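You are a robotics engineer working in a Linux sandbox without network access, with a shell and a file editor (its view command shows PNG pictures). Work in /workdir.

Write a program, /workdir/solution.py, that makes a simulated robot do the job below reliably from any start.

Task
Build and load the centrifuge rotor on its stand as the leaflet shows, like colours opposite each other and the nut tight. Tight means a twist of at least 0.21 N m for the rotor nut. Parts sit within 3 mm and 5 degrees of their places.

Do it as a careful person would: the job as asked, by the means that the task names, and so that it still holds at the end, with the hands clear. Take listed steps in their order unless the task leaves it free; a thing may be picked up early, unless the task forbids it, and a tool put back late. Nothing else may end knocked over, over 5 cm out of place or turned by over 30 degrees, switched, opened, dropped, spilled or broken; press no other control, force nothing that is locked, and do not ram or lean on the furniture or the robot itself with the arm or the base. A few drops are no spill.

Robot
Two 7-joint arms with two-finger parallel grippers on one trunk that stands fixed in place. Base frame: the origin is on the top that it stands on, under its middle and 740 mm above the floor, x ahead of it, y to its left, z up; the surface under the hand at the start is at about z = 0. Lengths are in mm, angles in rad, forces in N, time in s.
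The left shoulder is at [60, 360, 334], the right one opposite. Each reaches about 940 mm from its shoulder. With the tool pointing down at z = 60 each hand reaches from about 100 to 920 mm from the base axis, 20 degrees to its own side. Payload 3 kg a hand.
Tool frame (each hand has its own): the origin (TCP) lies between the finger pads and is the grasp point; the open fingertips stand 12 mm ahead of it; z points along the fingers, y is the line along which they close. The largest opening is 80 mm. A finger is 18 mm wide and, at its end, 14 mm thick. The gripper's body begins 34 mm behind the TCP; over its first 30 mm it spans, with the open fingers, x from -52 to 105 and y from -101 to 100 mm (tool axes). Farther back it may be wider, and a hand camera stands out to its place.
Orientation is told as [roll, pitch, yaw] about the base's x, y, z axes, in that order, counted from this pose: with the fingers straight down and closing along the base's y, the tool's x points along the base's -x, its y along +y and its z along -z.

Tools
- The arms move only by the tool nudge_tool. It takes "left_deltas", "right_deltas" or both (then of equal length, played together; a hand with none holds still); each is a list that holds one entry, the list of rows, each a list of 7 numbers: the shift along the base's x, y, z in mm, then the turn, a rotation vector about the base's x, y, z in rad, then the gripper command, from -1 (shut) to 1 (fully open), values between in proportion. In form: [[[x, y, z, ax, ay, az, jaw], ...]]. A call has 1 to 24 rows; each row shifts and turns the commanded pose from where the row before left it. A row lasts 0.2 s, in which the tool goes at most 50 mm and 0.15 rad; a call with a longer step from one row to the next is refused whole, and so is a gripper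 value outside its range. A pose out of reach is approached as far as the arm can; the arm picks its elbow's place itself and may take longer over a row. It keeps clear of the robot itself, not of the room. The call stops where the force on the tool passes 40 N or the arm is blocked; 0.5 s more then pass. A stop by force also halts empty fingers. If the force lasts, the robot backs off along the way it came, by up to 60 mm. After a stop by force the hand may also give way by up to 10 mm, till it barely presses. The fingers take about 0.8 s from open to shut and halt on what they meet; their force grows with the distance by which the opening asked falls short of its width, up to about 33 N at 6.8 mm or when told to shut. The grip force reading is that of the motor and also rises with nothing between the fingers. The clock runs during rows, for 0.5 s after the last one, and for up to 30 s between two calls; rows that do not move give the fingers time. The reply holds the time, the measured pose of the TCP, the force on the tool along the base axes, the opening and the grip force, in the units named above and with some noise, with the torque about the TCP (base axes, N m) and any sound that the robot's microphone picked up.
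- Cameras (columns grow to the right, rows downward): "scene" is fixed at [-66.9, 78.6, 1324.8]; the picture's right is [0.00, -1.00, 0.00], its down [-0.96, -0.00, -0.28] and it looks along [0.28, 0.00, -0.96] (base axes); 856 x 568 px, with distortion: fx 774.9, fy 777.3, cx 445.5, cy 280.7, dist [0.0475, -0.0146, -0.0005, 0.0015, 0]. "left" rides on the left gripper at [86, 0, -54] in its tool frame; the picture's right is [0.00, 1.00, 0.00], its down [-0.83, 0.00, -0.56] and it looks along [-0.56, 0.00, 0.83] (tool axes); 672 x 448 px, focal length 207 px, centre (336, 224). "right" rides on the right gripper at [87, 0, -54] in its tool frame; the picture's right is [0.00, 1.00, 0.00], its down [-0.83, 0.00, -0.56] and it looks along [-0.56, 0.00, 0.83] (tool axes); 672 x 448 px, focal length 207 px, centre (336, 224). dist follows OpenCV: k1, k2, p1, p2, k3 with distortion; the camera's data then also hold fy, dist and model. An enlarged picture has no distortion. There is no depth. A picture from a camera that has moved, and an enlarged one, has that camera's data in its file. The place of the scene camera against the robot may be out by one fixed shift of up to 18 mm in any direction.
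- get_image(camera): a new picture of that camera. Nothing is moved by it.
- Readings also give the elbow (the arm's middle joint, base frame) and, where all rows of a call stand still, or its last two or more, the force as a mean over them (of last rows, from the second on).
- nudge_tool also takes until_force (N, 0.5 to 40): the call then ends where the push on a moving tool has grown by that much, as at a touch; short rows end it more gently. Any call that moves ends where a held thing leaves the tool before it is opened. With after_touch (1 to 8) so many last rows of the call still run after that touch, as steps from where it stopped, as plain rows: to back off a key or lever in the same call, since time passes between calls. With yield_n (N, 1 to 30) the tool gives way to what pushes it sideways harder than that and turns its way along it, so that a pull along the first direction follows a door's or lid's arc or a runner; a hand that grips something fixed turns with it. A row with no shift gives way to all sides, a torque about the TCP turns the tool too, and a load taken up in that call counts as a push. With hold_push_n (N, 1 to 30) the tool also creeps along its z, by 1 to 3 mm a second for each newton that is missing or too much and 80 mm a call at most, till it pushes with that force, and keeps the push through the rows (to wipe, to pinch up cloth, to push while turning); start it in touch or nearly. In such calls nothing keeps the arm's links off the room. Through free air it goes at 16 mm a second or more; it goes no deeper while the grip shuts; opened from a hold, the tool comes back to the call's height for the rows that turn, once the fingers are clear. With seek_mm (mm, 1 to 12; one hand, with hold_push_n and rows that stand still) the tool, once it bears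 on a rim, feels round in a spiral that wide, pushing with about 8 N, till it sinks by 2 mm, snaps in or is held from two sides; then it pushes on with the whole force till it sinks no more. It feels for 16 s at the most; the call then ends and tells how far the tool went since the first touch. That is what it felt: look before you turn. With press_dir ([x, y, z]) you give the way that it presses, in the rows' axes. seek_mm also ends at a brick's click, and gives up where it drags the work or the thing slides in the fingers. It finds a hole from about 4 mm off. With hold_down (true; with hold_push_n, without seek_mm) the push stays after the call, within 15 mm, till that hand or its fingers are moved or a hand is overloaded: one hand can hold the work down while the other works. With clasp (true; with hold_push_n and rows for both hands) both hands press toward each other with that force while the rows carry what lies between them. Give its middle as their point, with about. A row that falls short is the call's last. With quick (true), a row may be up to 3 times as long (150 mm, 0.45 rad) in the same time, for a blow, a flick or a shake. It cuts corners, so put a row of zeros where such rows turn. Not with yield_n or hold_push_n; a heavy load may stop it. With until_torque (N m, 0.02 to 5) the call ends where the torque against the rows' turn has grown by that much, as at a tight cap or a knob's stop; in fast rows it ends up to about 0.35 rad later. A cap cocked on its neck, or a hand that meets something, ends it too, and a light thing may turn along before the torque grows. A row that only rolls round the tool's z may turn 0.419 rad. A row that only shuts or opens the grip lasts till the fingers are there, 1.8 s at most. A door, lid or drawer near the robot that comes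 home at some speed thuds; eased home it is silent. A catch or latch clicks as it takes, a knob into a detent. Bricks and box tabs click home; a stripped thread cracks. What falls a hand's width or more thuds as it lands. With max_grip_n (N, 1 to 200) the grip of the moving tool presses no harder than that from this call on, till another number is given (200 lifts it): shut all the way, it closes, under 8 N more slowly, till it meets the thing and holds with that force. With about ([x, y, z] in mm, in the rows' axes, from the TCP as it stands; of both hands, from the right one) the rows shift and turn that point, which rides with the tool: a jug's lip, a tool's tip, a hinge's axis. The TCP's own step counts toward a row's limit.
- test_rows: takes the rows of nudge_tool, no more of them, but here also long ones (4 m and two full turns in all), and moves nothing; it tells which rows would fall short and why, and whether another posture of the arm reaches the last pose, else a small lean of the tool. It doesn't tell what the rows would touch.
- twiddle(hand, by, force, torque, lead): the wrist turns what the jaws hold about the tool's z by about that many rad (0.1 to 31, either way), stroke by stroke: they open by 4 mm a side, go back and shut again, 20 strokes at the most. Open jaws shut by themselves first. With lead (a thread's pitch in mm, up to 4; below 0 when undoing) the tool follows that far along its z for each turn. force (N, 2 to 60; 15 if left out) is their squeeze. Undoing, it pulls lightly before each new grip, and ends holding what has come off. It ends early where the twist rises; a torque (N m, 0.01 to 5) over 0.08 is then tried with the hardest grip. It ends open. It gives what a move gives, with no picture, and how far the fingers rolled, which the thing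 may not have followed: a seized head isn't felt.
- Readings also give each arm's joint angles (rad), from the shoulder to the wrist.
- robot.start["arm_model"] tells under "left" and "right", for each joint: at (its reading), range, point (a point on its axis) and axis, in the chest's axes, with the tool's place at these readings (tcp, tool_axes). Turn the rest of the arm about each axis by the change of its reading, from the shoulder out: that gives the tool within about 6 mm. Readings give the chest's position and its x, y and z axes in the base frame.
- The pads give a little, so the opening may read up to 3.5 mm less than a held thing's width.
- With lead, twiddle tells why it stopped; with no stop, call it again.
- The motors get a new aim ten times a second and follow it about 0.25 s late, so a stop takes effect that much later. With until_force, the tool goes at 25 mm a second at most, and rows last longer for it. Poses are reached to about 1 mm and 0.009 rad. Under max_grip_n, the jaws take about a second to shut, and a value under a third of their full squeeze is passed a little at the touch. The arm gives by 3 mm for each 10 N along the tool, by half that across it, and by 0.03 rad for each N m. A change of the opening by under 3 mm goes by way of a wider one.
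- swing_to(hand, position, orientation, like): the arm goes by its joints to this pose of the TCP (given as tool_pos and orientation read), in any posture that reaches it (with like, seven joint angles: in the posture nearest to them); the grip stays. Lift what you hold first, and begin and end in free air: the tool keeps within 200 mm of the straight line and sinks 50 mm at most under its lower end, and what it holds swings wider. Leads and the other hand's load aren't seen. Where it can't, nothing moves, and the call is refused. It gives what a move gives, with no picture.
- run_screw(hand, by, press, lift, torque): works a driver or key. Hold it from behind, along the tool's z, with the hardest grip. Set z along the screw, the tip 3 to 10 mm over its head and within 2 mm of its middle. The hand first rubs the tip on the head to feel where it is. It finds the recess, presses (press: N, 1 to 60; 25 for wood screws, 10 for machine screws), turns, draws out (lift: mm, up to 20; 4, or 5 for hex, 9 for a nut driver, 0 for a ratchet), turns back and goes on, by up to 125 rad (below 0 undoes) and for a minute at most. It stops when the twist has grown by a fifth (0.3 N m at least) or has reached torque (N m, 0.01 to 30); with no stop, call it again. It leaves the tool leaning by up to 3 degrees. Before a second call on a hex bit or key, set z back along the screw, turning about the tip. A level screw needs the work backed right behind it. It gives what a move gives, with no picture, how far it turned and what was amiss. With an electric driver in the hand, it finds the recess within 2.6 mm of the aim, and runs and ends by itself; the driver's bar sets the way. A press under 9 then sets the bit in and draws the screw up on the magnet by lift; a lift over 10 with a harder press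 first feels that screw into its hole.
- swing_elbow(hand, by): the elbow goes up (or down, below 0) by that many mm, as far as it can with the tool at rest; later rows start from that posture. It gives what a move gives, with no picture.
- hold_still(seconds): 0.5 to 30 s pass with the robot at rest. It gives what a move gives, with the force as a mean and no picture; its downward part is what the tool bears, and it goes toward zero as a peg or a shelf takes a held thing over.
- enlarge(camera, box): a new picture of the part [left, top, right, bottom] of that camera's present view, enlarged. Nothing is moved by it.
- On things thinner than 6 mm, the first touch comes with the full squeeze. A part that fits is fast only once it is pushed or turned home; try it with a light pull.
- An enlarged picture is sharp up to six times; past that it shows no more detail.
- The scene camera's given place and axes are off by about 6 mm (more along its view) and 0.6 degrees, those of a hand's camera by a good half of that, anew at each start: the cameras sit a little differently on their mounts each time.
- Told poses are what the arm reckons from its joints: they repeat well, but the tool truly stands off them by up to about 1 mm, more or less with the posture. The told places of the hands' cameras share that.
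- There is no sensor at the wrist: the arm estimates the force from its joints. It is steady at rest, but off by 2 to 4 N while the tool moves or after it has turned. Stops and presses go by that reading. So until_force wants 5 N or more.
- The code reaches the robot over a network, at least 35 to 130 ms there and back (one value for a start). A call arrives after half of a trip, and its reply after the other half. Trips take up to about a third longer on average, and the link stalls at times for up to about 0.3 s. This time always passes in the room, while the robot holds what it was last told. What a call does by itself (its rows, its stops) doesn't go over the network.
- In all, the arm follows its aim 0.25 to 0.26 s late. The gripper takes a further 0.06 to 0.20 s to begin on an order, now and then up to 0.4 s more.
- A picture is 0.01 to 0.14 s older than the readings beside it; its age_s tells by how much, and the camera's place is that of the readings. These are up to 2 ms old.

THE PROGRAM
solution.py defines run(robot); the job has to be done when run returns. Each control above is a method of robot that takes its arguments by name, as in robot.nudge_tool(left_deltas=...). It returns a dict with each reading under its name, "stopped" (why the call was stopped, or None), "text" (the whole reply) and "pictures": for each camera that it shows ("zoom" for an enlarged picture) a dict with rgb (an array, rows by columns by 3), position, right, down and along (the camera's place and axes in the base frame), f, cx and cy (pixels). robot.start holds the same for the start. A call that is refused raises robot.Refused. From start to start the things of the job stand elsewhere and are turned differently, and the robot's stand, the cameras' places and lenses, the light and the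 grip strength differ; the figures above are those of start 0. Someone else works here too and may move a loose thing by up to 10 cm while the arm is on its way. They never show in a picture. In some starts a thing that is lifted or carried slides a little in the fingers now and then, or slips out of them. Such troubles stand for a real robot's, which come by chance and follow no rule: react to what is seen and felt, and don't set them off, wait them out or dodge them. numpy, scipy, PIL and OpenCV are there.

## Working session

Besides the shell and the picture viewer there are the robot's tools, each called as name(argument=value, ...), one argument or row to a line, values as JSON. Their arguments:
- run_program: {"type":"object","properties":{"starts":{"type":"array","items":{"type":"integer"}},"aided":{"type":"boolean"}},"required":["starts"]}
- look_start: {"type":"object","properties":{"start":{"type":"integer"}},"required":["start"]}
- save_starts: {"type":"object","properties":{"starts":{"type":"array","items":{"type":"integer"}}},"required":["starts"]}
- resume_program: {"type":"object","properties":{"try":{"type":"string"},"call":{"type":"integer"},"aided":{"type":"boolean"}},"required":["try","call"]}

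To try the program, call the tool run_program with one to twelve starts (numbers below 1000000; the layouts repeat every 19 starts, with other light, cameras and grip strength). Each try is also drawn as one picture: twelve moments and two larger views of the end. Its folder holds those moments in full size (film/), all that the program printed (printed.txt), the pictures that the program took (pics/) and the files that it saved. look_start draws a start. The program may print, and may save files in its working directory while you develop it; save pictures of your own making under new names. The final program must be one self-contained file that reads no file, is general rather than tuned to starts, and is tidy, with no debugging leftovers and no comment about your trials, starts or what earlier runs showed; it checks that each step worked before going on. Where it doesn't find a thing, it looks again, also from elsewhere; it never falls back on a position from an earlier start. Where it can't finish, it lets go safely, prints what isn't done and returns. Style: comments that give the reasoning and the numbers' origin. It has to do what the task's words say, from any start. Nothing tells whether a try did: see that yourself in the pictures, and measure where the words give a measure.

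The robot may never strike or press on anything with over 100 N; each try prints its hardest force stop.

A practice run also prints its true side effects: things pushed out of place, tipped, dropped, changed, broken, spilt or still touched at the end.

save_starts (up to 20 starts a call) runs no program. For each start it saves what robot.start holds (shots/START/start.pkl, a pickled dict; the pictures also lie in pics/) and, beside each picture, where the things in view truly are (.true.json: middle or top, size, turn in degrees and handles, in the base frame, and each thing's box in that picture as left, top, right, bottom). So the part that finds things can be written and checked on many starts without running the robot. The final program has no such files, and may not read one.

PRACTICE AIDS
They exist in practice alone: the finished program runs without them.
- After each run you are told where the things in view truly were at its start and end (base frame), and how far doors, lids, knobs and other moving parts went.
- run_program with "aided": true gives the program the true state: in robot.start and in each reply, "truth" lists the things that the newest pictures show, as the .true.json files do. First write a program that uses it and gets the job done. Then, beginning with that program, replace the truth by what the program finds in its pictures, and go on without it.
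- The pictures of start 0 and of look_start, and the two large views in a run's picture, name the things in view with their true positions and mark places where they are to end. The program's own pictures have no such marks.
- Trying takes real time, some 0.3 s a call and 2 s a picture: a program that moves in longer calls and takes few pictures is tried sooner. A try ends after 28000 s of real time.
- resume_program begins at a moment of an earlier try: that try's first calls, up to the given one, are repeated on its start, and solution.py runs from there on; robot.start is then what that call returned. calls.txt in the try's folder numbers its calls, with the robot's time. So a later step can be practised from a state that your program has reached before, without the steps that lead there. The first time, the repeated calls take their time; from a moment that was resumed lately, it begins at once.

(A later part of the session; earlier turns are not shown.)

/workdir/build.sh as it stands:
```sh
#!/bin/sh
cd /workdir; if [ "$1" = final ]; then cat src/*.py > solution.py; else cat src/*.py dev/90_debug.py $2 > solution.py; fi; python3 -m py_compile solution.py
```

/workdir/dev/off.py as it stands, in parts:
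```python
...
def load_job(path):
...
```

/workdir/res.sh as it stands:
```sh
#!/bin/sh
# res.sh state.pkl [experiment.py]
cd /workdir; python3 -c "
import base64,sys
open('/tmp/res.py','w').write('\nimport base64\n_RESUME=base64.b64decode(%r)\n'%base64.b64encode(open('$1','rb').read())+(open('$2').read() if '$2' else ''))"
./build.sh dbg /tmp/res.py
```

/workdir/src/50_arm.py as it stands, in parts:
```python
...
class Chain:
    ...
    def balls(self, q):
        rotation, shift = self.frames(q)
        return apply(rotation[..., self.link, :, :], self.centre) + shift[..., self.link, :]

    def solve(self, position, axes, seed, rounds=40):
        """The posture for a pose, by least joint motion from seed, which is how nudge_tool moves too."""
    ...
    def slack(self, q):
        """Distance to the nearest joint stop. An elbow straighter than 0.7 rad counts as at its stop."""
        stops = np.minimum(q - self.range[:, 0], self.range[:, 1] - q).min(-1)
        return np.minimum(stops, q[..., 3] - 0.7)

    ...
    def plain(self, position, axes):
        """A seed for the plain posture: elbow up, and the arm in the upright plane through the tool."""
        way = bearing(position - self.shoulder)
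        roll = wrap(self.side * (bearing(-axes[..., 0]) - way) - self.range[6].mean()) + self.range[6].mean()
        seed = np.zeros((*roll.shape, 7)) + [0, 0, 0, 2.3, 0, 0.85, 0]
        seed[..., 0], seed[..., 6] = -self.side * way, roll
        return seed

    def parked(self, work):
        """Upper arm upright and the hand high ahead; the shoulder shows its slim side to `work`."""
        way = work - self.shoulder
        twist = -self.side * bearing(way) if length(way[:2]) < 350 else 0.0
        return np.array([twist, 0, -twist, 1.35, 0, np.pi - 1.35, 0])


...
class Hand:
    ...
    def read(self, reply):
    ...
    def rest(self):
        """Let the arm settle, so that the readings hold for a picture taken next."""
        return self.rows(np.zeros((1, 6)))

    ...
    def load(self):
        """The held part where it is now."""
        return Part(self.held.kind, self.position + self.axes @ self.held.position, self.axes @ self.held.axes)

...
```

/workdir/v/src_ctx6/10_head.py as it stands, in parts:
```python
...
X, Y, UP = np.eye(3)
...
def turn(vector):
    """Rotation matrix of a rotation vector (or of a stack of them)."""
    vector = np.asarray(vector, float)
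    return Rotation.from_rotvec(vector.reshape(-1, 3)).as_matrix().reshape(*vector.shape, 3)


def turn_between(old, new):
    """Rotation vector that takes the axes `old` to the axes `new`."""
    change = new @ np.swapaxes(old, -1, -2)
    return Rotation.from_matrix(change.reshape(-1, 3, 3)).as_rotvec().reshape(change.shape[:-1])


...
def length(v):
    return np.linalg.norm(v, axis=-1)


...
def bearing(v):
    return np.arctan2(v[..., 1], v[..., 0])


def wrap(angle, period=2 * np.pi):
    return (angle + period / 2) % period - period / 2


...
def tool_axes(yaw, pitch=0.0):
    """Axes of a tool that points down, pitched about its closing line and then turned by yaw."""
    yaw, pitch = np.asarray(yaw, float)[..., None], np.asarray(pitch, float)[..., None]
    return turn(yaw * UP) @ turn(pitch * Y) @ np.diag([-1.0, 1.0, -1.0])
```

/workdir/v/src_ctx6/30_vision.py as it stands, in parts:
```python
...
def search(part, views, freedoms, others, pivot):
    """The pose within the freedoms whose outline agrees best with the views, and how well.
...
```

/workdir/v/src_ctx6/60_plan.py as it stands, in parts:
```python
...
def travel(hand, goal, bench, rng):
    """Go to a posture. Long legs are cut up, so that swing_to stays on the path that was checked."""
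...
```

```bash
cd /workdir && cat > /tmp/exp.py <<'E'
def _experiment(job):
    L,R=job.hands; rng=np.random.default_rng(1); out=[]
    for h,o in ((R,L),):
        sh=o.chain.shoulder*[1,1,0]
        for bear in (-0.25,-0.8,-1.4):
            d=np.array([np.cos(bear),np.sin(bear)*o.chain.side,0])
            travel(o,o.chain.parked(sh+200*d),job.bench,job.rng)
            p0=sh+330*d+230*UP; ax0=tool_axes(2.0*-h.chain.side)
            q,_=h.chain.solve(p0,ax0,h.chain.plain(p0,ax0)); travel(h,q,job.bench,job.rng); h.rest(); o.rest()
            for n in range(70):
                z=rng.choice([15,45,90,130,180,230,280]); yaw=rng.uniform(-0.7,4.0); pitch=rng.choice([0,0,0,0.3,-0.3,0.6,-0.6])
                b=bear+rng.uniform(-0.15,0.15); d=np.array([np.cos(b),np.sin(b)*o.chain.side,0])
                ax=tool_axes(yaw,pitch); p=sh+290*d+z*UP
                rows=[[*(p-h.position),*turn_between(h.axes,ax),1.]]+[[*(-9*d),0,0,0,1.]]*23
                t=_tm.time()
                r=job.robot.test_rows(**{h.name+'_deltas':[[list(map(float,x)) for x in rows]]})
                out.append(dict(hand=h.name,q=h.q,oq=o.q,p=p,ax=ax,d=d,p0=h.position,ax0=h.axes,reply={k:v for k,v in r.items() if k!='pictures'}))
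                if n<3: print(round(_tm.time()-t,1),r['text'][:700])
                _pk.dump(out,open('probe.pkl','wb'))
            travel(h,h.chain.parked(sh),job.bench,job.rng)
E
./res.sh runs/042_start65/state_079.pkl /tmp/exp.py
```

```text
(no output)
```

resume_program(
  try="042_start65",
  call=2,
)

```text
start 65: the program ran to its end; ended at 59 s after 235 calls; force stops 0; side effects: none; picture: runs/043_start65/film.png
truly, at the start (base frame, mm): rotor yoke middle [213.0, 330.0, 14.0], turned 2.0 degrees; clamp washer middle [316.0, -247.0, 4.0], turned -72.0 degrees; rotor bucket middle [228.0, -310.0, 43.0], turned 100.0 degrees; tube adapter middle [87.0, -141.0, 23.0], turned 119.0 degrees; rotor bucket middle [446.0, -160.0, 43.0], turned -171.0 degrees; tube adapter middle [220.0, 85.0, 23.0], turned 172.0 degrees; rotor bucket middle [425.0, -312.0, 43.0], turned 40.0 degrees; tube adapter middle [201.0, -163.0, 23.0], turned 13.0 degrees; rotor bucket middle [284.0, -161.0, 43.0], turned -101.0 degrees; tube adapter middle [495.0, -79.0, 23.0], turned 11.0 degrees; purple-capped tube middle [365.0, 195.0, 64.0], turned -92.0 degrees; purple-capped tube middle [367.0, 243.0, 64.0], turned -92.0 degrees; rotor nut middle [545.0, 259.0, 8.0], turned 63.0 degrees; carton of spares middle [645.0, 440.0, 30.0], turned -90.0 degrees; leaflet middle [646.0, -19.0, 133.0], turned -91.0 degrees; carton of seals middle [530.0, -395.0, 20.0], turned -90.0 degrees
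truly, at the end (base frame, mm): rotor yoke middle [213.0, 330.0, 14.0], turned 2.0 degrees; clamp washer middle [316.0, -247.0, 4.0], turned -72.0 degrees; rotor bucket middle [228.0, -310.0, 43.0], turned 100.0 degrees; tube adapter middle [87.0, -141.0, 23.0], turned 119.0 degrees; rotor bucket middle [446.0, -160.0, 43.0], turned -171.0 degrees; tube adapter middle [220.0, 85.0, 23.0], turned 172.0 degrees; rotor bucket middle [425.0, -312.0, 43.0], turned 40.0 degrees; tube adapter middle [201.0, -163.0, 23.0], turned 13.0 degrees; rotor bucket middle [284.0, -161.0, 43.0], turned -101.0 degrees; tube adapter middle [495.0, -79.0, 23.0], turned 11.0 degrees; purple-capped tube middle [365.0, 195.0, 64.0], turned -92.0 degrees; purple-capped tube middle [367.0, 243.0, 64.0], turned -92.0 degrees; rotor nut middle [545.0, 259.0, 8.0], turned 63.0 degrees
1.1 right hand would fall short: row 14, 15, 16, 17, 18, 19, 20, 21, 22, 23, 24 (row 14: the arm would meet the other arm; short by 8.0 mm and 0.0 rad; no clear posture reaches the last pose from here)
0.9 right hand would fall short: row 12, 13, 14, 15, 16, 17, 18, 19, 20, 21, 22, 23, 24 (row 12: the arm would meet the other arm; short by 5.0 mm and 0.0 rad; no clear posture reaches the last pose from here)
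0.8 right hand would fall short: row 1, 2, 3, 4, 5, 6, 7, 8, 9, 10, 11, 12, 13, 14, 15, 16, 17, 18, 19, 20, 21, 22, 23, 24 (row 1: the arm is stretched; short by 51.0 mm and 0.262 rad; no clear posture reaches the last pose from here)
1.2 right hand would fall short: row 15, 16, 17, 18, 19, 20, 21, 22, 23, 24 (row 15: the arm would meet the other arm; short by 8.0 mm and 0.0 rad; no clear posture reaches the last pose from here)
1.1 right hand would fall short: row 5, 7, 8, 9, 10, 11, 12, 13, 14, 15, 16, 17, 18, 19, 20, 21, 22, 23, 24 (row 5: the arm would meet the other arm; short by 9.0 mm and 0.0 rad; no clear posture reaches the last pose from here)
1.5 right hand would fall short: row 17, 18, 19, 20, 21, 22, 23, 24 (row 17: the arm would meet the other arm; short by 9.0 mm and 0.0 rad; no clear posture reaches the last pose from here)
0.6 right hand would fall short: row 18, 19, 20, 21, 22, 23, 24 (row 18: the arm would meet the robot's body; short by 7.0 mm and 0.0 rad; no clear posture reaches the last pose from here)
0.6 right hand would fall short: row 17, 18, 19, 20, 21, 22, 23, 24 (row 17: the arm would meet the other arm; short by 8.0 mm and 0.0 rad; no clear posture reaches the last pose from here)
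0.5 right hand would fall short: row 12, 13, 14, 15, 16, 17, 18, 19, 20, 21, 22, 23, 24 (row 12: the arm would meet the other arm; short by 3.0 mm and 0.0 rad; no clear posture reaches the last pose from here)
```

```bash
cd /workdir; cat > /tmp/g2.py <<'E'
exec(open('/workdir/dev/off.py').read())
import re
job=load_job('runs/042_start65/state_079.pkl'); H={h.name:h for h in job.hands}
P=pickle.load(open('/workdir/runs/043_start65/probe.pkl','rb'))
def table(h,q,oq):
    c,o=h.chain,h.other.chain
    a,b=c.balls(q),o.balls(oq); d=length(a[:,None]-b)-c.radius[:,None]-o.radius
    return {(i,j):d[c.link==i][:,o.link==j].min() for i in (5,6,7) for j in (0,1,2)}
S=[]
for r in P:
    t=r['reply']['text']; m=re.search(r'short: row ([\d, ]+) \(row (\d+): (.*?); short by (\S+) mm and (\S+) rad',t)
    if not m: print('none',t[:80]); continue
    n,why,sh=int(m.group(2)),m.group(3),float(m.group(4)); rows=eval('['+m.group(1)+']')
    if n==1 or rows!=list(range(n,25)): continue
    h=H[r['hand']]; q=r['q']; tb=turn_between(r['ax0'],r['ax'])
    for s in np.linspace(0,1,20): q,_=h.chain.solve(r['p0']+s*(r['p']-r['p0']),turn(s*tb)@r['ax0'],q)
    end=r['p']-(9*(n-1)-sh)*r['d']
    for s in np.linspace(0,1,8): q,ok=h.chain.solve(r['p']+s*(end-r['p']),r['ax'],q)
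    if h.chain.slack(q)<0: continue
    T=table(h,q,r['oq']); rel=bearing(-r['ax'][:,0])-bearing(-r['d'])
    S.append(dict(q=q,oq=r['oq'],why=why,T=T,z=end[2],rel=np.degrees(wrap(rel)),lean=np.degrees(np.arcsin(r['ax'][2,0])),rad=length((end-h.other.chain.shoulder)[:2]),b=bearing(r['d'])))
pickle.dump(S,open('/tmp/S.pkl','wb'))
print(len(S),list(T))
for s in sorted(S,key=lambda s:(s['why'],s['z'],s['rel'])): print(' '.join('%3.0f'%v for v in s['T'].values()),'| z %3.0f camrel %4.0f lean %3.0f rad %3.0f b %.1f'%(s['z'],s['rel'],s['lean'],s['rad'],s['b']),s['why'][14:])
E
python3 /tmp/g2.py
```

```text
none every row is in reach
183 [(5, 0), (5, 1), (5, 2), (6, 0), (6, 1), (6, 2), (7, 0), (7, 1), (7, 2)]
 36  32  12  54  54  79  37  52 135 | z  15 camrel  -45 lean  34 rad 221 b -0.9 meet the other arm
168 166 101  77  76  12  54  66  63 | z  45 camrel  -26 lean   0 rad 175 b -1.4 meet the other arm
152 149  72  79  79  11  79  79  77 | z  45 camrel  -19 lean  17 rad 226 b -1.3 meet the other arm
117 115  56  60  57   8  61  60  77 | z  45 camrel   -0 lean  17 rad 210 b -0.8 meet the other arm
 64  57  11  60  56  52  39  51  93 | z  45 camrel    9 lean   0 rad 157 b -0.3 meet the other arm
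182 181 106  89  89  10  90  90  79 | z  45 camrel   21 lean  17 rad 236 b -1.4 meet the other arm
104  94  12 104 104  98  31  52 118 | z  45 camrel  104 lean -34 rad 211 b -1.4 meet the other arm
 96  49  -8 119 106  78   6   7 113 | z  90 camrel -177 lean  17 rad 154 b -0.2 meet the other arm
130  94  22 129 127 103  30  29  85 | z  90 camrel -145 lean  34 rad 139 b -0.7 meet the other arm
195 192  97 108 105  18  50  52  44 | z  90 camrel -135 lean   0 rad 188 b -1.3 meet the other arm
109  92  12 126 116  89  52  54  96 | z  90 camrel  -62 lean   0 rad 209 b -0.4 meet the other arm
196 193  98 109 105  19  39  41  44 | z  90 camrel  -56 lean   0 rad 189 b -1.3 meet the other arm
107  85 -17  80  70  32  34  36  60 | z  90 camrel  -46 lean  17 rad 191 b -0.8 meet the other arm
119  87  21 120 116 106  41  45 125 | z  90 camrel  -10 lean -34 rad 120 b -0.2 meet the other arm
204 201 106 111 109  19  76  79  45 | z  90 camrel    8 lean   0 rad 192 b -1.4 meet the other arm
192 188  93 107 103  17  74  77  43 | z  90 camrel   24 lean   0 rad 187 b -1.3 meet the other arm
 81  79  44 101  84  16  70  61  68 | z 130 camrel -141 lean -34 rad 237 b -0.1 meet the other arm
104  57 -52 105  67  35  25  18  53 | z 130 camrel -134 lean   0 rad 155 b -0.3 meet the other arm
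143 118  -1 105  81  13  18  16  23 | z 130 camrel -127 lean   0 rad 155 b -0.7 meet the other arm
218 209  96 133 123  21  45  44  30 | z 130 camrel -121 lean   0 rad 192 b -1.3 meet the other arm
102  48 -38 118  79  56  17  10  73 | z 130 camrel -107 lean   0 rad 173 b -0.1 meet the other arm
114  72 -32 118  86  54  14  10  60 | z 130 camrel -102 lean   0 rad 173 b -0.3 meet the other arm
215 211 107 124 115  19  27  27  21 | z 130 camrel  -57 lean -17 rad 154 b -1.4 meet the other arm
156 136  17 110  89  15  22  21  20 | z 130 camrel  -54 lean   0 rad 162 b -0.8 meet the other arm
159 139  21 112  91  16  36  35  25 | z 130 camrel  -44 lean   0 rad 164 b -0.8 meet the other arm
108  60 -37 111  71  52  41  40  56 | z 130 camrel  -39 lean   0 rad 163 b -0.2 meet the other arm
224 216 103 135 125  20  72  72  29 | z 130 camrel  -35 lean   0 rad 194 b -1.4 meet the other arm
145 121   3 105  80  16  47  47  25 | z 130 camrel  -24 lean   0 rad 155 b -0.7 meet the other arm
151 131  12 104  86  14  22  20  16 | z 130 camrel   -3 lean -17 rad 110 b -0.9 meet the other arm
241 230 114 148 141  23 134 135  53 | z 130 camrel   -1 lean  17 rad 265 b -1.5 meet the other arm
217 208  95 133 123  20  80  80  29 | z 130 camrel    7 lean   0 rad 192 b -1.3 meet the other arm
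168 126  25 145 137  98  46  50  91 | z 130 camrel   31 lean -34 rad 137 b -0.8 meet the other arm
223 214 102 135 125  20  59  59  30 | z 130 camrel   46 lean   0 rad 194 b -1.4 meet the other arm
142 135  44 103  80  16  22  20  38 | z 130 camrel   56 lean  17 rad 181 b -0.4 meet the other arm
210 205 104 112 106  18  26  26  34 | z 130 camrel   67 lean  34 rad 201 b -0.9 meet the other arm
166 147  31 118  98  26  11  10  33 | z 130 camrel   84 lean   0 rad 172 b -0.8 meet the other arm
189  91  24 159 117  93  45  10  27 | z 180 camrel -176 lean  34 rad 113 b -0.2 meet the other arm
215 158  48 183 166  96  64  64   8 | z 180 camrel -151 lean  34 rad 150 b -0.9 meet the other arm
226 185  60 156 129  22  43  32  -1 | z 180 camrel -106 lean  17 rad 165 b -1.4 meet the other arm
220 208  92 154 126  21  47  37  -1 | z 180 camrel -105 lean -17 rad 189 b -0.8 meet the other arm
157  92 -23 148  88  48  33   7  24 | z 180 camrel  -95 lean   0 rad 164 b -0.3 meet the other arm
191 105  12 148 114  76  34  20  43 | z 180 camrel  -94 lean  34 rad 164 b -0.9 meet the other arm
198 161  36 159 122  38  46  33   5 | z 180 camrel  -88 lean   0 rad 182 b -0.8 meet the other arm
155  87 -27 146  84  47  31   8  16 | z 180 camrel  -83 lean   0 rad 161 b -0.3 meet the other arm
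146  36 -28 154  80  64  49  29  53 | z 180 camrel  -73 lean  17 rad 191 b -0.2 meet the other arm
202 166  42 166 130  47  58  49   8 | z 180 camrel  -71 lean   0 rad 191 b -0.8 meet the other arm
171  97 -18 141  89  46  45  34   8 | z 180 camrel  -61 lean  17 rad 182 b -0.7 meet the other arm
256 237 112 169 145  25  90  87  15 | z 180 camrel  -38 lean   0 rad 196 b -1.4 meet the other arm
231 189  64 152 133  23 119 117  36 | z 180 camrel  -36 lean  34 rad 269 b -1.5 meet the other arm
155  88 -29 136  70  34  51  45  12 | z 180 camrel  -33 lean   0 rad 146 b -0.3 meet the other arm
200 165  38 156 125  31  63  59  23 | z 180 camrel   -0 lean -17 rad 134 b -0.9 meet the other arm
246 224 100 166 140  23  99  97  23 | z 180 camrel   18 lean   0 rad 192 b -1.3 meet the other arm
222 214 104 155 131  24 134 122  57 | z 180 camrel   30 lean  34 rad 280 b -0.7 meet the other arm
185  81  16 141  86  94  16   8  59 | z 180 camrel   31 lean -34 rad  96 b -0.3 meet the other arm
216 174  48 156 128  23  42  42  16 | z 180 camrel   50 lean -17 rad 148 b -1.3 meet the other arm
245 215  90 175 155  41  66  61  17 | z 180 camrel   63 lean -17 rad 183 b -1.5 meet the other arm
190 149  26 153 110  38  43  25  20 | z 180 camrel   73 lean   0 rad 173 b -0.7 meet the other arm
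263 255 145 169 157  50  60  56  15 | z 180 camrel   87 lean  34 rad 205 b -0.9 meet the other arm
196 125   9 142 116  45  31  21  13 | z 180 camrel   97 lean -34 rad 172 b -1.3 meet the other arm
266 248 125 187 167  50  78  74  11 | z 180 camrel  100 lean   0 rad 220 b -1.3 meet the other arm
259 240 116 186 165  51  80  76  12 | z 180 camrel  106 lean   0 rad 219 b -1.3 meet the other arm
158  82  -1 185 133  91  84  66  91 | z 180 camrel  154 lean   0 rad 218 b -0.2 meet the other arm
231 167  46 206 145  65  91  65  12 | z 230 camrel -165 lean   0 rad 195 b -0.7 meet the other arm
239 181  58 210 153  68 102  83  15 | z 230 camrel -152 lean   0 rad 201 b -0.7 meet the other arm
196  97 -16 193 103  60  89  50  21 | z 230 camrel -147 lean   0 rad 173 b -0.2 meet the other arm
176 158  43 162 108  17  93  58  29 | z 230 camrel -136 lean -34 rad 217 b -0.3 meet the other arm
171 155  43 166 116  28  77  35  12 | z 230 camrel -120 lean -34 rad 196 b -0.3 meet the other arm
251 228 104 210 167  65 101  76  17 | z 230 camrel -103 lean -17 rad 216 b -0.7 meet the other arm
318 291 165 234 202  78 129 118  19 | z 230 camrel  -64 lean   0 rad 238 b -1.4 meet the other arm
269 265 158 217 193  78  86  81   5 | z 230 camrel  -62 lean -34 rad 181 b -0.9 meet the other arm
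237 158  40 206 147  78 109  89  21 | z 230 camrel  -61 lean  17 rad 224 b -0.8 meet the other arm
284 231 105 214 175  64 132 122  21 | z 230 camrel  -49 lean  17 rad 246 b -1.3 meet the other arm
201 109 -11 181  88  39  79  57   9 | z 230 camrel  -31 lean   0 rad 152 b -0.3 meet the other arm
250 200  74 202 148  48 110 107  14 | z 230 camrel  -31 lean   0 rad 189 b -0.9 meet the other arm
260 206  81 182 131  18 166 149  34 | z 230 camrel  -15 lean  34 rad 284 b -1.3 meet the other arm
233 160  38 190 149  64  64  54  11 | z 230 camrel   -1 lean -34 rad 109 b -0.8 meet the other arm
279 240 115 203 157  38 125 112  24 | z 230 camrel    5 lean   0 rad 191 b -1.3 meet the other arm
199 108 -16 169  67  14  73  36  17 | z 230 camrel   10 lean   0 rad 127 b -0.3 meet the other arm
292 251 125 198 157  31 146 140  29 | z 230 camrel   21 lean  17 rad 238 b -1.5 meet the other arm
313 285 159 229 195  70 128 115  27 | z 230 camrel   56 lean   0 rad 230 b -1.4 meet the other arm
270 200  77 210 180  83 104  91  12 | z 230 camrel   99 lean -34 rad 229 b -1.3 meet the other arm
242 117  -4 244 132  80 127  54  33 | z 280 camrel -171 lean   0 rad 191 b -0.1 meet the other arm
185 126   7 200 104   5 110  87  44 | z 280 camrel -165 lean -34 rad 245 b -0.3 meet the other arm
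315 231 110 266 216 131 132 110  17 | z 280 camrel -151 lean  34 rad 174 b -0.9 meet the other arm
243 124  -0 239 128  73 126  51  26 | z 280 camrel -139 lean   0 rad 182 b -0.2 meet the other arm
303 269 144 258 201  89 144 108  15 | z 280 camrel -100 lean -17 rad 229 b -0.9 meet the other arm
350 306 181 278 229 107 160 135  20 | z 280 camrel  -99 lean   0 rad 248 b -1.3 meet the other arm
335 325 203 268 234 112 147 127  17 | z 280 camrel  -81 lean -34 rad 232 b -0.9 meet the other arm
294 224  99 263 192  97 141 106  16 | z 280 camrel  -80 lean   0 rad 223 b -0.8 meet the other arm
301 235 110 266 199 100 148 119  18 | z 280 camrel  -67 lean   0 rad 228 b -0.8 meet the other arm
257 181  61 251 173  93 119  90  13 | z 280 camrel  -64 lean -17 rad 187 b -0.4 meet the other arm
313 231 101 241 191  84 166 146  30 | z 280 camrel  -52 lean  34 rad 271 b -1.3 meet the other arm
338 290 165 258 199  75 149 134  13 | z 280 camrel  -43 lean   0 rad 215 b -1.4 meet the other arm
260 167  49 236 162  99  98  65  13 | z 280 camrel  -41 lean -34 rad 136 b -0.2 meet the other arm
282 229 103 256 214 104 121 105  16 | z 280 camrel  -32 lean -34 rad 162 b -0.9 meet the other arm
241 120 -11 225 102  44 111  59  13 | z 280 camrel  -32 lean   0 rad 152 b -0.1 meet the other arm
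280 203  75 241 157  60 137 116  12 | z 280 camrel  -27 lean   0 rad 184 b -0.8 meet the other arm
290 220  92 240 161  54 149 117  24 | z 280 camrel   -1 lean   0 rad 183 b -0.9 meet the other arm
295 221  95 252 204 103 124 105  27 | z 280 camrel   -0 lean -34 rad 146 b -0.9 meet the other arm
225 135  10 213 100  13 140  83  31 | z 280 camrel    9 lean  17 rad 190 b -0.3 meet the other arm
203 156  37 192  96   1 139  59  22 | z 280 camrel   30 lean  34 rad 213 b -0.2 meet the other arm
284 209  82 237 154  51 124  85  23 | z 280 camrel   39 lean   0 rad 178 b -0.9 meet the other arm
247 134   9 229 112  53 105  20  37 | z 280 camrel   56 lean   0 rad 162 b -0.2 meet the other arm
321 249 120 250 206  95 114  96  10 | z 280 camrel   59 lean -34 rad 176 b -1.4 meet the other arm
341 272 144 264 226 114 156 133  19 | z 280 camrel   95 lean -34 rad 251 b -1.5 meet the other arm
310 249 123 267 204  99 146 115  13 | z 280 camrel   99 lean   0 rad 230 b -0.9 meet the other arm
364 337 211 281 239 113 155 142  23 | z 280 camrel  115 lean  17 rad 235 b -1.5 meet the other arm
337 271 143 266 213  99 165 140  21 | z 280 camrel  115 lean -17 rad 255 b -1.3 meet the other arm
358 317 191 274 224  98 163 144  23 | z 280 camrel  123 lean   0 rad 241 b -1.5 meet the other arm
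270 158  42 232 146 100 101  30  12 | z 280 camrel  166 lean  34 rad 117 b -0.2 meet the other arm
 66  55  27 132 133 129  36  63 178 | z  15 camrel -168 lean  17 rad 189 b -0.3 meet the robot's body
 32  33  42  62  60  55  40  67 126 | z  15 camrel -156 lean -17 rad 215 b -0.3 meet the robot's body
 72  71  41  88  88  72  35  78 121 | z  15 camrel -149 lean   0 rad 193 b -0.7 meet the robot's body
104 103  67  86  86  56  34  77 108 | z  15 camrel -149 lean   0 rad 191 b -0.9 meet the robot's body
 50  37   9 105 106 111  36  63 159 | z  15 camrel -142 lean  17 rad 170 b -0.4 meet the robot's body
103 102  67  84  84  56  28  53 108 | z  15 camrel -122 lean   0 rad 189 b -0.9 meet the robot's body
168 168 123  88  88  42  30  56  98 | z  15 camrel -120 lean   0 rad 193 b -1.4 meet the robot's body
 40  25  11 106 107 115  29  65 171 | z  15 camrel -105 lean  17 rad 194 b -0.3 meet the robot's body
 65  67  71 113 115 118  28  69 155 | z  15 camrel  -94 lean -34 rad 206 b -0.3 meet the robot's body
 35  31  23 100 101 116  28  57 159 | z  15 camrel  -83 lean   0 rad 206 b -0.1 meet the robot's body
125 126 105 109 110  86  32  67 128 | z  15 camrel  -75 lean -17 rad 197 b -0.7 meet the robot's body
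123 123  84  95  96  65  29  57 115 | z  15 camrel  -70 lean   0 rad 201 b -0.9 meet the robot's body
 -6  -6  30  46  31  82  63  66 157 | z  15 camrel  -29 lean  34 rad 245 b -0.3 meet the robot's body
 36  33  21  51  51  65  35  50 116 | z  15 camrel  -26 lean   0 rad 156 b -0.3 meet the robot's body
 53  50  30  84  86 112  38  72 139 | z  15 camrel  -19 lean -17 rad 143 b -0.2 meet the robot's body
136 135  95  52  52  14  32  51  79 | z  15 camrel   -5 lean   0 rad 157 b -1.3 meet the robot's body
 37  35  24  50  50  66  30  49 116 | z  15 camrel   -4 lean   0 rad 155 b -0.2 meet the robot's body
 73  63  54 109 111 143  36  70 176 | z  15 camrel   -2 lean -34 rad 121 b -0.2 meet the robot's body
 37  35  25  51  51  68  31  50 118 | z  15 camrel    6 lean   0 rad 156 b -0.2 meet the robot's body
 36  33  25  51  51  69  32  50 119 | z  15 camrel   12 lean   0 rad 156 b -0.2 meet the robot's body
115 114  77  36  34   6  39  40  87 | z  15 camrel   16 lean  17 rad 191 b -0.9 meet the robot's body
 92  90  44  87  88  88  40  74 117 | z  15 camrel   18 lean -17 rad 145 b -0.9 meet the robot's body
 91  89  39  93  94 102  28  64 129 | z  15 camrel   53 lean -17 rad 165 b -0.8 meet the robot's body
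188 188 141  94  95  52  28  55 106 | z  15 camrel   73 lean  17 rad 209 b -1.4 meet the robot's body
197 197 152 107 108  71  29  63 114 | z  15 camrel   97 lean  17 rad 202 b -1.4 meet the robot's body
 93  90  29 104 106 109  25  63 137 | z  15 camrel  102 lean -34 rad 209 b -1.5 meet the robot's body
 37  35  22  78  68  51  40  78 114 | z  45 camrel -169 lean -17 rad 227 b -0.3 meet the robot's body
129 127  63 110 109  61  43  65 100 | z  45 camrel -162 lean   0 rad 209 b -0.9 meet the robot's body
107 104  44 109 108  70  43  64 107 | z  45 camrel -161 lean   0 rad 208 b -0.8 meet the robot's body
120 118  55 103 102  57  42  64  97 | z  45 camrel -155 lean   0 rad 202 b -0.9 meet the robot's body
 50  40  -2  93  90  83  41  62 118 | z  45 camrel -147 lean   0 rad 191 b -0.3 meet the robot's body
 28  27  24  49  46  27  29  31  92 | z  45 camrel -142 lean -17 rad 184 b -0.1 meet the robot's body
 44  33  -5  87  83  81  33  45 118 | z  45 camrel -123 lean   0 rad 185 b -0.2 meet the robot's body
107 105  45 106 105  70  38  50 108 | z  45 camrel -104 lean   0 rad 205 b -0.7 meet the robot's body
121 114  26 121 122 110  35  56 124 | z  45 camrel  -92 lean  34 rad 202 b -1.5 meet the robot's body
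106 104  45 109 108  76  37  50 113 | z  45 camrel  -88 lean   0 rad 208 b -0.7 meet the robot's body
182 181 115  99  98  35  37  49  80 | z  45 camrel  -67 lean   0 rad 198 b -1.3 meet the robot's body
120 118  55  95  95  54  37  49  94 | z  45 camrel  -62 lean   0 rad 194 b -0.8 meet the robot's body
 66  59  17  87  84  75  36  48 112 | z  45 camrel  -54 lean   0 rad 185 b -0.3 meet the robot's body
115 113  50  64  63  18  29  36  67 | z  45 camrel  -42 lean   0 rad 161 b -0.9 meet the robot's body
107 104  42  64  63  23  29  37  71 | z  45 camrel  -41 lean   0 rad 161 b -0.8 meet the robot's body
 65  58  12  61  58  52  40  52  93 | z  45 camrel    6 lean   0 rad 158 b -0.3 meet the robot's body
 69  50   9  89  86 102  43  56 127 | z  45 camrel    9 lean -17 rad 140 b -0.2 meet the robot's body
 68  46  11  91  88 103  46  59 132 | z  45 camrel   16 lean -17 rad 143 b -0.2 meet the robot's body
101 101  81  27  22   9  36  37  93 | z  45 camrel   23 lean  34 rad 221 b -0.3 meet the robot's body
106  92  35 119 120 126  34  69 147 | z  45 camrel   37 lean -34 rad 141 b -0.7 meet the robot's body
127 123  42 100 100  65  37  52  89 | z  45 camrel   53 lean -17 rad 167 b -1.4 meet the robot's body
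127 127 105  89  88  57  40  48 110 | z  45 camrel   60 lean  17 rad 210 b -0.3 meet the robot's body
 69  37 -29  99  80  60  42  45  93 | z  90 camrel -141 lean   0 rad 178 b -0.2 meet the robot's body
166 157  55 110 107  40  37  40  51 | z  90 camrel -134 lean  17 rad 156 b -1.5 meet the robot's body
131  94  26 130 128 109  39  48  92 | z  90 camrel -129 lean  34 rad 153 b -0.8 meet the robot's body
143 135  39 120 115  56  38  40  76 | z  90 camrel -109 lean   0 rad 202 b -0.8 meet the robot's body
202 201 127 121 118  41  37  39  68 | z  90 camrel -100 lean -17 rad 209 b -0.9 meet the robot's body
 79  77  39 126 125  95  37  40 105 | z  90 camrel  -93 lean -34 rad 205 b -0.2 meet the robot's body
215 213 119 122 119  31  34  36  55 | z  90 camrel  -92 lean   0 rad 204 b -1.5 meet the robot's body
 94  71  -0 118 104  86  42  45  96 | z  90 camrel  -63 lean   0 rad 200 b -0.3 meet the robot's body
132 111  -4  86  84  39  40  41  64 | z  90 camrel  -53 lean  34 rad 218 b -1.4 meet the robot's body
 74  45 -28  86  65  56  34  36  83 | z  90 camrel  -39 lean   0 rad 163 b -0.1 meet the robot's body
200 199 127 108 105  35  48  50  46 | z  90 camrel  -20 lean -17 rad 144 b -1.4 meet the robot's body
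 99  81  -8  86  70  45  46  49  67 | z  90 camrel    7 lean   0 rad 162 b -0.4 meet the robot's body
135 102  31 129 126 115  40  58 125 | z  90 camrel   36 lean -34 rad 140 b -0.7 meet the robot's body
140 117   6 132 131  94  41  49  99 | z  90 camrel   52 lean -34 rad 155 b -1.3 meet the robot's body
208 207 136 109 108  47  35  38  75 | z  90 camrel   72 lean  34 rad 212 b -0.8 meet the robot's body
145 126  26 128 123  90  39  41  96 | z  90 camrel   83 lean -17 rad 203 b -0.8 meet the robot's body
 75  40 -16 126 110  80  43  46 122 | z  90 camrel  170 lean   0 rad 209 b -0.1 meet the robot's body
158 112  15 143 135  88  31  22  47 | z 130 camrel -166 lean  34 rad 128 b -0.7 meet the robot's body
142  92 -17 124 103  64  35  32  58 | z 130 camrel -139 lean  17 rad 145 b -0.7 meet the robot's body
138 110  -8 111  87  27  24  22  36 | z 130 camrel -126 lean   0 rad 163 b -0.7 meet the robot's body
134  87 -27 141 130  27  42  43  59 | z 130 camrel  -57 lean -34 rad 156 b -0.7 meet the robot's body
132 107  -9 145 143  68  43  45  57 | z 130 camrel  -54 lean -34 rad 155 b -0.9 meet the robot's body
168 159  53 119 107  25  40  43  26 | z 130 camrel  -32 lean -17 rad 135 b -0.9 meet the robot's body
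161 120   4 128 120  71  30  30  55 | z 130 camrel  101 lean -34 rad 200 b -1.3 meet the robot's body
320 306 182 237 210  84 123 121  38 | z 230 camrel  -39 lean -17 rad 208 b -1.5 meet the robot's body
```

```bash
cd /workdir && ls && wc -l src/*.py dev/*.py && cat build.sh res.sh && cat src/50_arm.py
```

```text
__pycache__
build.sh
data
dev
log.txt
mont.py
pics
res.sh
runs
shots
solution.py
src
start0
v
    73 src/10_head.py
   194 src/20_shapes.py
   178 src/30_vision.py
    78 src/40_bench.py
   185 src/45_survey.py
   266 src/50_arm.py
   158 src/60_plan.py
   531 src/70_job.py
    64 dev/70_job_collect.py
   132 dev/90_debug.py
    28 dev/col.py
    16 dev/col2.py
    32 dev/geo1.py
    53 dev/geo2.py
    20 dev/geo3.py
    17 dev/geo4.py
    15 dev/geo5.py
     8 dev/geo6.py
    11 dev/geo7.py
    25 dev/k1.py
    58 dev/kin.py
    12 dev/load.py
     9 dev/n1.py
    38 dev/off.py
    21 dev/replay.py
    12 dev/shapes.py
    19 dev/sumr.py
    10 dev/t_dbg.py
     9 dev/t_mask.py
    20 dev/t_spot.py
    14 dev/top.py
    36 dev/tune.py
   172 dev/vis.py
    39 dev/x.py
  2553 total
#!/bin/sh
cd /workdir; if [ "$1" = final ]; then cat src/*.py > solution.py; else cat src/*.py dev/90_debug.py $2 > solution.py; fi; python3 -m py_compile solution.py
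#!/bin/sh
# res.sh state.pkl [experiment.py]
cd /workdir; python3 -c "
import base64,sys
open('/tmp/res.py','w').write('\nimport base64\n_RESUME=base64.b64decode(%r)\n'%base64.b64encode(open('$1','rb').read())+(open('$2').read() if '$2' else ''))"
./build.sh dbg /tmp/res.py
# ------------------------------------------------------------------------------------------------
# Arms: kinematics, shape and motion
# ------------------------------------------------------------------------------------------------

FINGERTIP = 12.0  # the fingertips stand this far ahead of the TCP

# The shut fingers in the tool frame: 18 wide, 14 thick at the tip and thicker toward the root.
FINGERS = np.vstack([rod((x, s * 7, 5), (x, s * 7, -5), 7, 10) for s in (1, -1) for x in (3, -3)]
                    + [rod((0, s * 12, -18), (0, s * 17, -30), 10, 14) for s in (1, -1)])


def finger_balls(opening):
    """The fingers at an opening (or at a stack of them)."""
    return FINGERS + np.multiply.outer(opening / 2, np.sign(FINGERS) * [0, 1, 0, 0])


# The gripper in the tool frame, from its stated extent and a side picture: body, the box on its
# back, camera with its stalk, and wrist flange.
GRIPPER = np.vstack(
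    [rod((s * x, -88, z), (s * x, 88, z), r, 18) for s in (1, -1) for x, z, r in
     ((9, -48, 14), (16, -68, 16), (16, -86, 16))]
    + [rod((-42, y, -50), (-42, y, -72), 11, 11) for y in (7, -7)]
    + [rod((86, 0, -54), (86, 0, -54), 22, 1), rod((65, 0, -68), (32, 0, -87), 10, 15),
       rod((0, -62, -118), (0, 62, -118), 32, 32), rod((0, 0, -130), (0, 0, -170), 46, 20)])


def carried(balls, position, axes):
    """Centres of balls that ride on a pose (or on a stack of poses)."""
    return position[..., None, :] + balls[..., :3] @ np.swapaxes(axes, -1, -2)


class Chain:
    """One arm's kinematics, from robot.start, and its links as balls. Postures may be stacked."""

    def __init__(self, start, name):
        model, chest = start["arm_model"][name], np.array(start["chest position"])
        self.side = 1 if name == "left" else -1
        self.at, self.range = np.array(model["at"]), np.array(model["range"])
        self.axis, self.point = unit(np.array(model["axis"])), np.array(model["point"]) + chest
        self.tcp = np.array(model["tcp"]) + chest
        self.tool = Rotation.from_matrix(np.array(model["tool_axes"]).T).as_matrix()
        self.shoulder = self.point[0]

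        # Link sizes are read off the pictures. The arms mirror each other, so the housings that
        # stand out along joints 2, 4 and 6 change sides.
        shoulder, upper, elbow, wrist = self.point[1:5]
        out2, out4, out6 = -self.side * self.axis[[1, 3, 5]]
        upper = shoulder + 170 * unit(upper - shoulder)
        back = self.axis[4] * np.sign(self.axis[4] @ (elbow - wrist))
        foot = shoulder - 274 * UP

        def tool(*point):
            return self.tcp + self.tool @ point

        rods = [(0, foot - 85 * X, foot, 72), (0, foot, shoulder - 180 * UP, 62),
                (1, shoulder - 170 * UP, shoulder - 68 * out2, 60), (2, shoulder + 68 * out2, upper, 60),
                (3, upper, elbow + 50 * out4, 60), (4, elbow - 52 * out4, wrist + 270 * back, 60),
                (5, wrist + 270 * back, wrist + 215 * back, 55),
                (5, wrist + 200 * back + 60 * out6, wrist + 60 * back + 90 * out6, 36),
                (5, wrist + 85 * out6, wrist + 30 * out6, 47), (6, wrist - 10 * out6, tool(0, 0, -207), 48),
                (6, tool(0, 0, -245), tool(0, 0, -170), 46), (7, tool(0, 0, -160), tool(0, 0, -125), 46),
                (7, tool(0, -74, -66), tool(0, 74, -66), 34), (7, tool(0, -62, -112), tool(0, 62, -112), 32),
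                (7, tool(87, 0, -54), tool(30, 0, -85), 20), (7, tool(-30, 0, -60), tool(-30, 0, -60), 24),
                (7, tool(0, -52, -12), tool(0, 52, -12), 18)]
        strings = [rod(a, b, r, 0.75 * r) for _, a, b, r in rods]
        self.link = np.concatenate([[link] * len(s) for (link, *_), s in zip(rods, strings)])
        self.centre, self.radius = np.vstack(strings)[:, :3], np.vstack(strings)[:, 3]

    def frames(self, q):
        """Rotation and shift of links 0 to 7 against where they were at the start."""
        q = np.asarray(q, float)
        rotations = [np.broadcast_to(np.eye(3), (*q.shape[:-1], 3, 3))]
        shifts = [np.zeros((*q.shape[:-1], 3))]
        for i in range(7):
            cross, angle = np.cross(np.eye(3), self.axis[i]), (q[..., i] - self.at[i])[..., None, None]
            joint = np.eye(3) + np.sin(angle) * cross + (1 - np.cos(angle)) * (cross @ cross)
            shifts.append(shifts[-1] + apply(rotations[-1], self.point[i] - joint @ self.point[i]))
            rotations.append(rotations[-1] @ joint)
        return np.stack(rotations, -3), np.stack(shifts, -2)

    def pose(self, q):
        rotation, shift = self.frames(q)
        return rotation[..., 7, :, :] @ self.tcp + shift[..., 7, :], rotation[..., 7, :, :] @ self.tool

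    def balls(self, q):
        rotation, shift = self.frames(q)
        return apply(rotation[..., self.link, :, :], self.centre) + shift[..., self.link, :]

    def solve(self, position, axes, seed, rounds=40):
        """The posture for a pose, by least joint motion from seed, which is how nudge_tool moves too."""
        q, lever = np.array(seed, float), 300.0  # a radian counts as much as 300 mm
        for _ in range(rounds):
            rotation, shift = self.frames(q)
            tcp = rotation[..., 7, :, :] @ self.tcp + shift[..., 7, :]
            miss = np.concatenate(
                [position - tcp, lever * turn_between(rotation[..., 7, :, :] @ self.tool, axes)], -1)
            size = length(miss)
            if size.max() < 0.05:
                break
            axis = apply(rotation[..., :7, :, :], self.axis)
            point = apply(rotation[..., :7, :, :], self.point) + shift[..., :7, :]
            jacobian = np.concatenate([np.cross(axis, tcp[..., None, :] - point), lever * axis], -1)
            step = miss * np.minimum(1, 80 / np.maximum(size, 1e-9))[..., None]
            damped = np.swapaxes(jacobian, -1, -2) @ jacobian + 25 * np.eye(6)
            q += (jacobian @ np.linalg.solve(damped, step[..., None]))[..., 0]
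        return q, size < 0.5

    def slack(self, q):
        """Distance to the nearest joint stop. An elbow straighter than 0.7 rad counts as at its stop."""
        stops = np.minimum(q - self.range[:, 0], self.range[:, 1] - q).min(-1)
        return np.minimum(stops, q[..., 3] - 0.7)

    def roll_left(self, q):
        """How far the last joint can still turn the tool clockwise, as seen from behind it."""
        return self.range[6, 1] - q[..., 6] if self.axis[6] @ self.tool[:, 2] > 0 else q[..., 6] - self.range[6, 0]

    def plain(self, position, axes):
        """A seed for the plain posture: elbow up, and the arm in the upright plane through the tool."""
        way = bearing(position - self.shoulder)
        roll = wrap(self.side * (bearing(-axes[..., 0]) - way) - self.range[6].mean()) + self.range[6].mean()
        seed = np.zeros((*roll.shape, 7)) + [0, 0, 0, 2.3, 0, 0.85, 0]
        seed[..., 0], seed[..., 6] = -self.side * way, roll
        return seed

    def parked(self, work):
        """Upper arm upright and the hand high ahead; the shoulder shows its slim side to `work`."""
        way = work - self.shoulder
        twist = -self.side * bearing(way) if length(way[:2]) < 350 else 0.0
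        return np.array([twist, 0, -twist, 1.35, 0, np.pi - 1.35, 0])


def gap(a, a_radius, b, b_radius):
    """Least distance between two sets of balls."""
    square = (a ** 2).sum(-1)[..., :, None] + (b ** 2).sum(-1)[..., None, :] - 2 * a @ np.swapaxes(b, -1, -2)
    return (np.sqrt(np.maximum(square, 0)) - a_radius[:, None] - b_radius).min((-1, -2))


class Hand:
    """One arm with its gripper and camera. Its attributes follow the newest readings."""

    def __init__(self, robot, name):
        self.robot, self.name, self.chain = robot, name, Chain(robot.start, name)
        self.mount = np.zeros(6)  # the camera's error on its mount, in its own axes
        self.other = None         # the other Hand
        self.held = None          # the Part in the fingers, posed in the tool frame
        self.read(robot.start)
        self.opening = min(self.width, 80.0)  # the opening asked for
        self.lens = robot.start["pictures"][name]
        eye, axes = View(self.lens).told
        self.camera = (eye - self.position) @ self.axes, self.axes.T @ axes

    def read(self, reply):
        self.position = np.array(reply[self.name + "_tool_pos"], float)
        self.axes = Rotation.from_euler("xyz", reply[self.name + "_orientation"]).as_matrix() @ tool_axes(0)
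        self.q = np.array(reply[self.name + "_joint angles"], float)
        self.width = reply[self.name + "_gripper_width"]
        if self.held and (self.width < 2 * self.held.kind.radius - 9 or "left the tool" in (reply["stopped"] or "")):
            name, self.held = self.held.kind.name, None
            raise Setback(f"the {name} has slipped out of the fingers")
        return reply

    def rows(self, rows, **options):
        rows = [[*map(float, row), float(self.opening / 40 - 1)] for row in rows]
        return self.read(self.robot.nudge_tool(**{self.name + "_deltas": [rows]}, **options))

    def rest(self):
        """Let the arm settle, so that the readings hold for a picture taken next."""
        return self.rows(np.zeros((1, 6)))

    def jaws(self, opening):
        self.opening = float(np.clip(opening, 0, 80))
        self.rest()

    def shut_on(self, kind):
        """Shut the fingers on a part's top round. The pads give, so the opening reads up to 3.5 mm less."""
        self.jaws(0)
        if not -4.5 < self.width - 2 * kind.radius < 1.5:
            raise Setback(f"the fingers did not close on the {kind.name}")

    def glide(self, position, axes=None, step=20.0, **options):
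        """Move in a straight line and let the arm settle. Returns why it was stopped, if it was."""
        change = np.concatenate([position - self.position,
                                 np.zeros(3) if axes is None else turn_between(self.axes, axes)])
        count = max(1, int(np.ceil(length(change[:3]) / step)), int(np.ceil(length(change[3:]) / 0.1)))
        rows = [change / count] * count + [np.zeros(6)]
        for first in range(0, len(rows), 24):
            stopped = self.rows(rows[first:first + 24], **options)["stopped"]
            if stopped:
                return stopped
        return None

    def move(self, position, axes=None, step=20.0):
        """A glide through free air, which has to arrive.

        Rows count from the commanded pose, which a push leaves some mm off the true one: a second glide mends that.
        """
        for _ in range(2):
            stopped = self.glide(position, axes, step)
            if stopped:
                raise Setback(f"the {self.name} hand was stopped ({stopped})")
            if length(self.position - position) < 4:
                return
        raise Setback(f"the {self.name} hand did not arrive")

    def swing(self, goal, depth=0):
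        """Go straight in joint space. What swing_to refuses as one piece is tried in halves."""
        position, axes = self.chain.pose(goal)
        angles = Rotation.from_matrix(axes @ tool_axes(0).T).as_euler("xyz")
        try:
            reply = self.read(self.robot.swing_to(hand=self.name, position=position.tolist(),
                                                  orientation=angles.tolist(), like=goal.tolist()))
        except self.robot.Refused as refusal:
            if depth >= 2:
                raise Setback(f"the {self.name} arm refuses a posture ({refusal})") from None
            self.swing((self.q + goal) / 2, depth + 1)
            return self.swing(goal, depth + 1)
        short = length(self.position - position) > 8
        if reply["stopped"] or short and depth > 2:
            raise Setback(f"the {self.name} arm did not arrive ({reply['stopped'] or 'it fell short'})")
        if short:
            self.swing(goal, 3)

    def placed(self, picture):
        """The picture with its camera's place reckoned from the tool's.

        The told place is off by some 1.5 mm along the base's axes, which is no error of the mount.
        """
        return dict(picture, position=self.position + self.axes @ self.camera[0])

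    def wide(self):
        arms = [np.column_stack([hand.chain.balls(hand.q), hand.chain.radius]) for hand in (self, self.other)]
        return Overview(self.placed(self.robot.get_image(camera=self.name)["pictures"][self.name]), self.mount,
                        np.vstack([arms[0][self.chain.link <= 5], arms[1]]))

    def fingers(self):
        """The fingers as a thing that hides edges, with 1 mm to spare all round."""
        y = self.width / 2 - 1
        return Part(screen(Block((-10, y, -34), (10, y + 18, 13)), Block((-10, -y - 18, -34), (10, -y, 13))),
                    self.position, self.axes)

    def load(self):
        """The held part where it is now."""
        return Part(self.held.kind, self.position + self.axes @ self.held.position, self.axes @ self.held.axes)

    def take(self, part):
        """Note a part, posed in the base frame, as the one in the fingers."""
        self.held = Part(part.kind, (part.position - self.position) @ self.axes, self.axes.T @ part.axes)

    def pose_for(self, position, axes):
        """The tool's pose (or poses) that put the held part at this one."""
        tool = axes @ self.held.axes.T
        return position - tool @ self.held.position, tool

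    def zoom(self, points, margin):
        """An enlarged picture of these points and `margin` mm around them."""
        right, down, along = (self.axes @ self.camera[1]).T
        whole = View(self.placed(dict(self.lens, right=right, down=down, along=along)), self.mount)
        points = np.reshape(points, (-1, 3))
        pixels, pad = whole.project(points), margin * whole.scale(points)[:, None]
        low, high = (pixels - pad).min(0), (pixels + pad).max(0)
        half = whole.size / 2 * np.clip(((high - low) / whole.size).max(), 1 / 6, 0.95)  # sharp up to 6 times
        middle = np.clip((low + high) / 2, half, whole.size - half)
        box = [int(v) for v in (*(middle - half), *(middle + half))]
        return View(self.placed(self.robot.enlarge(camera=self.name, box=box)["pictures"]["zoom"]), self.mount)
```

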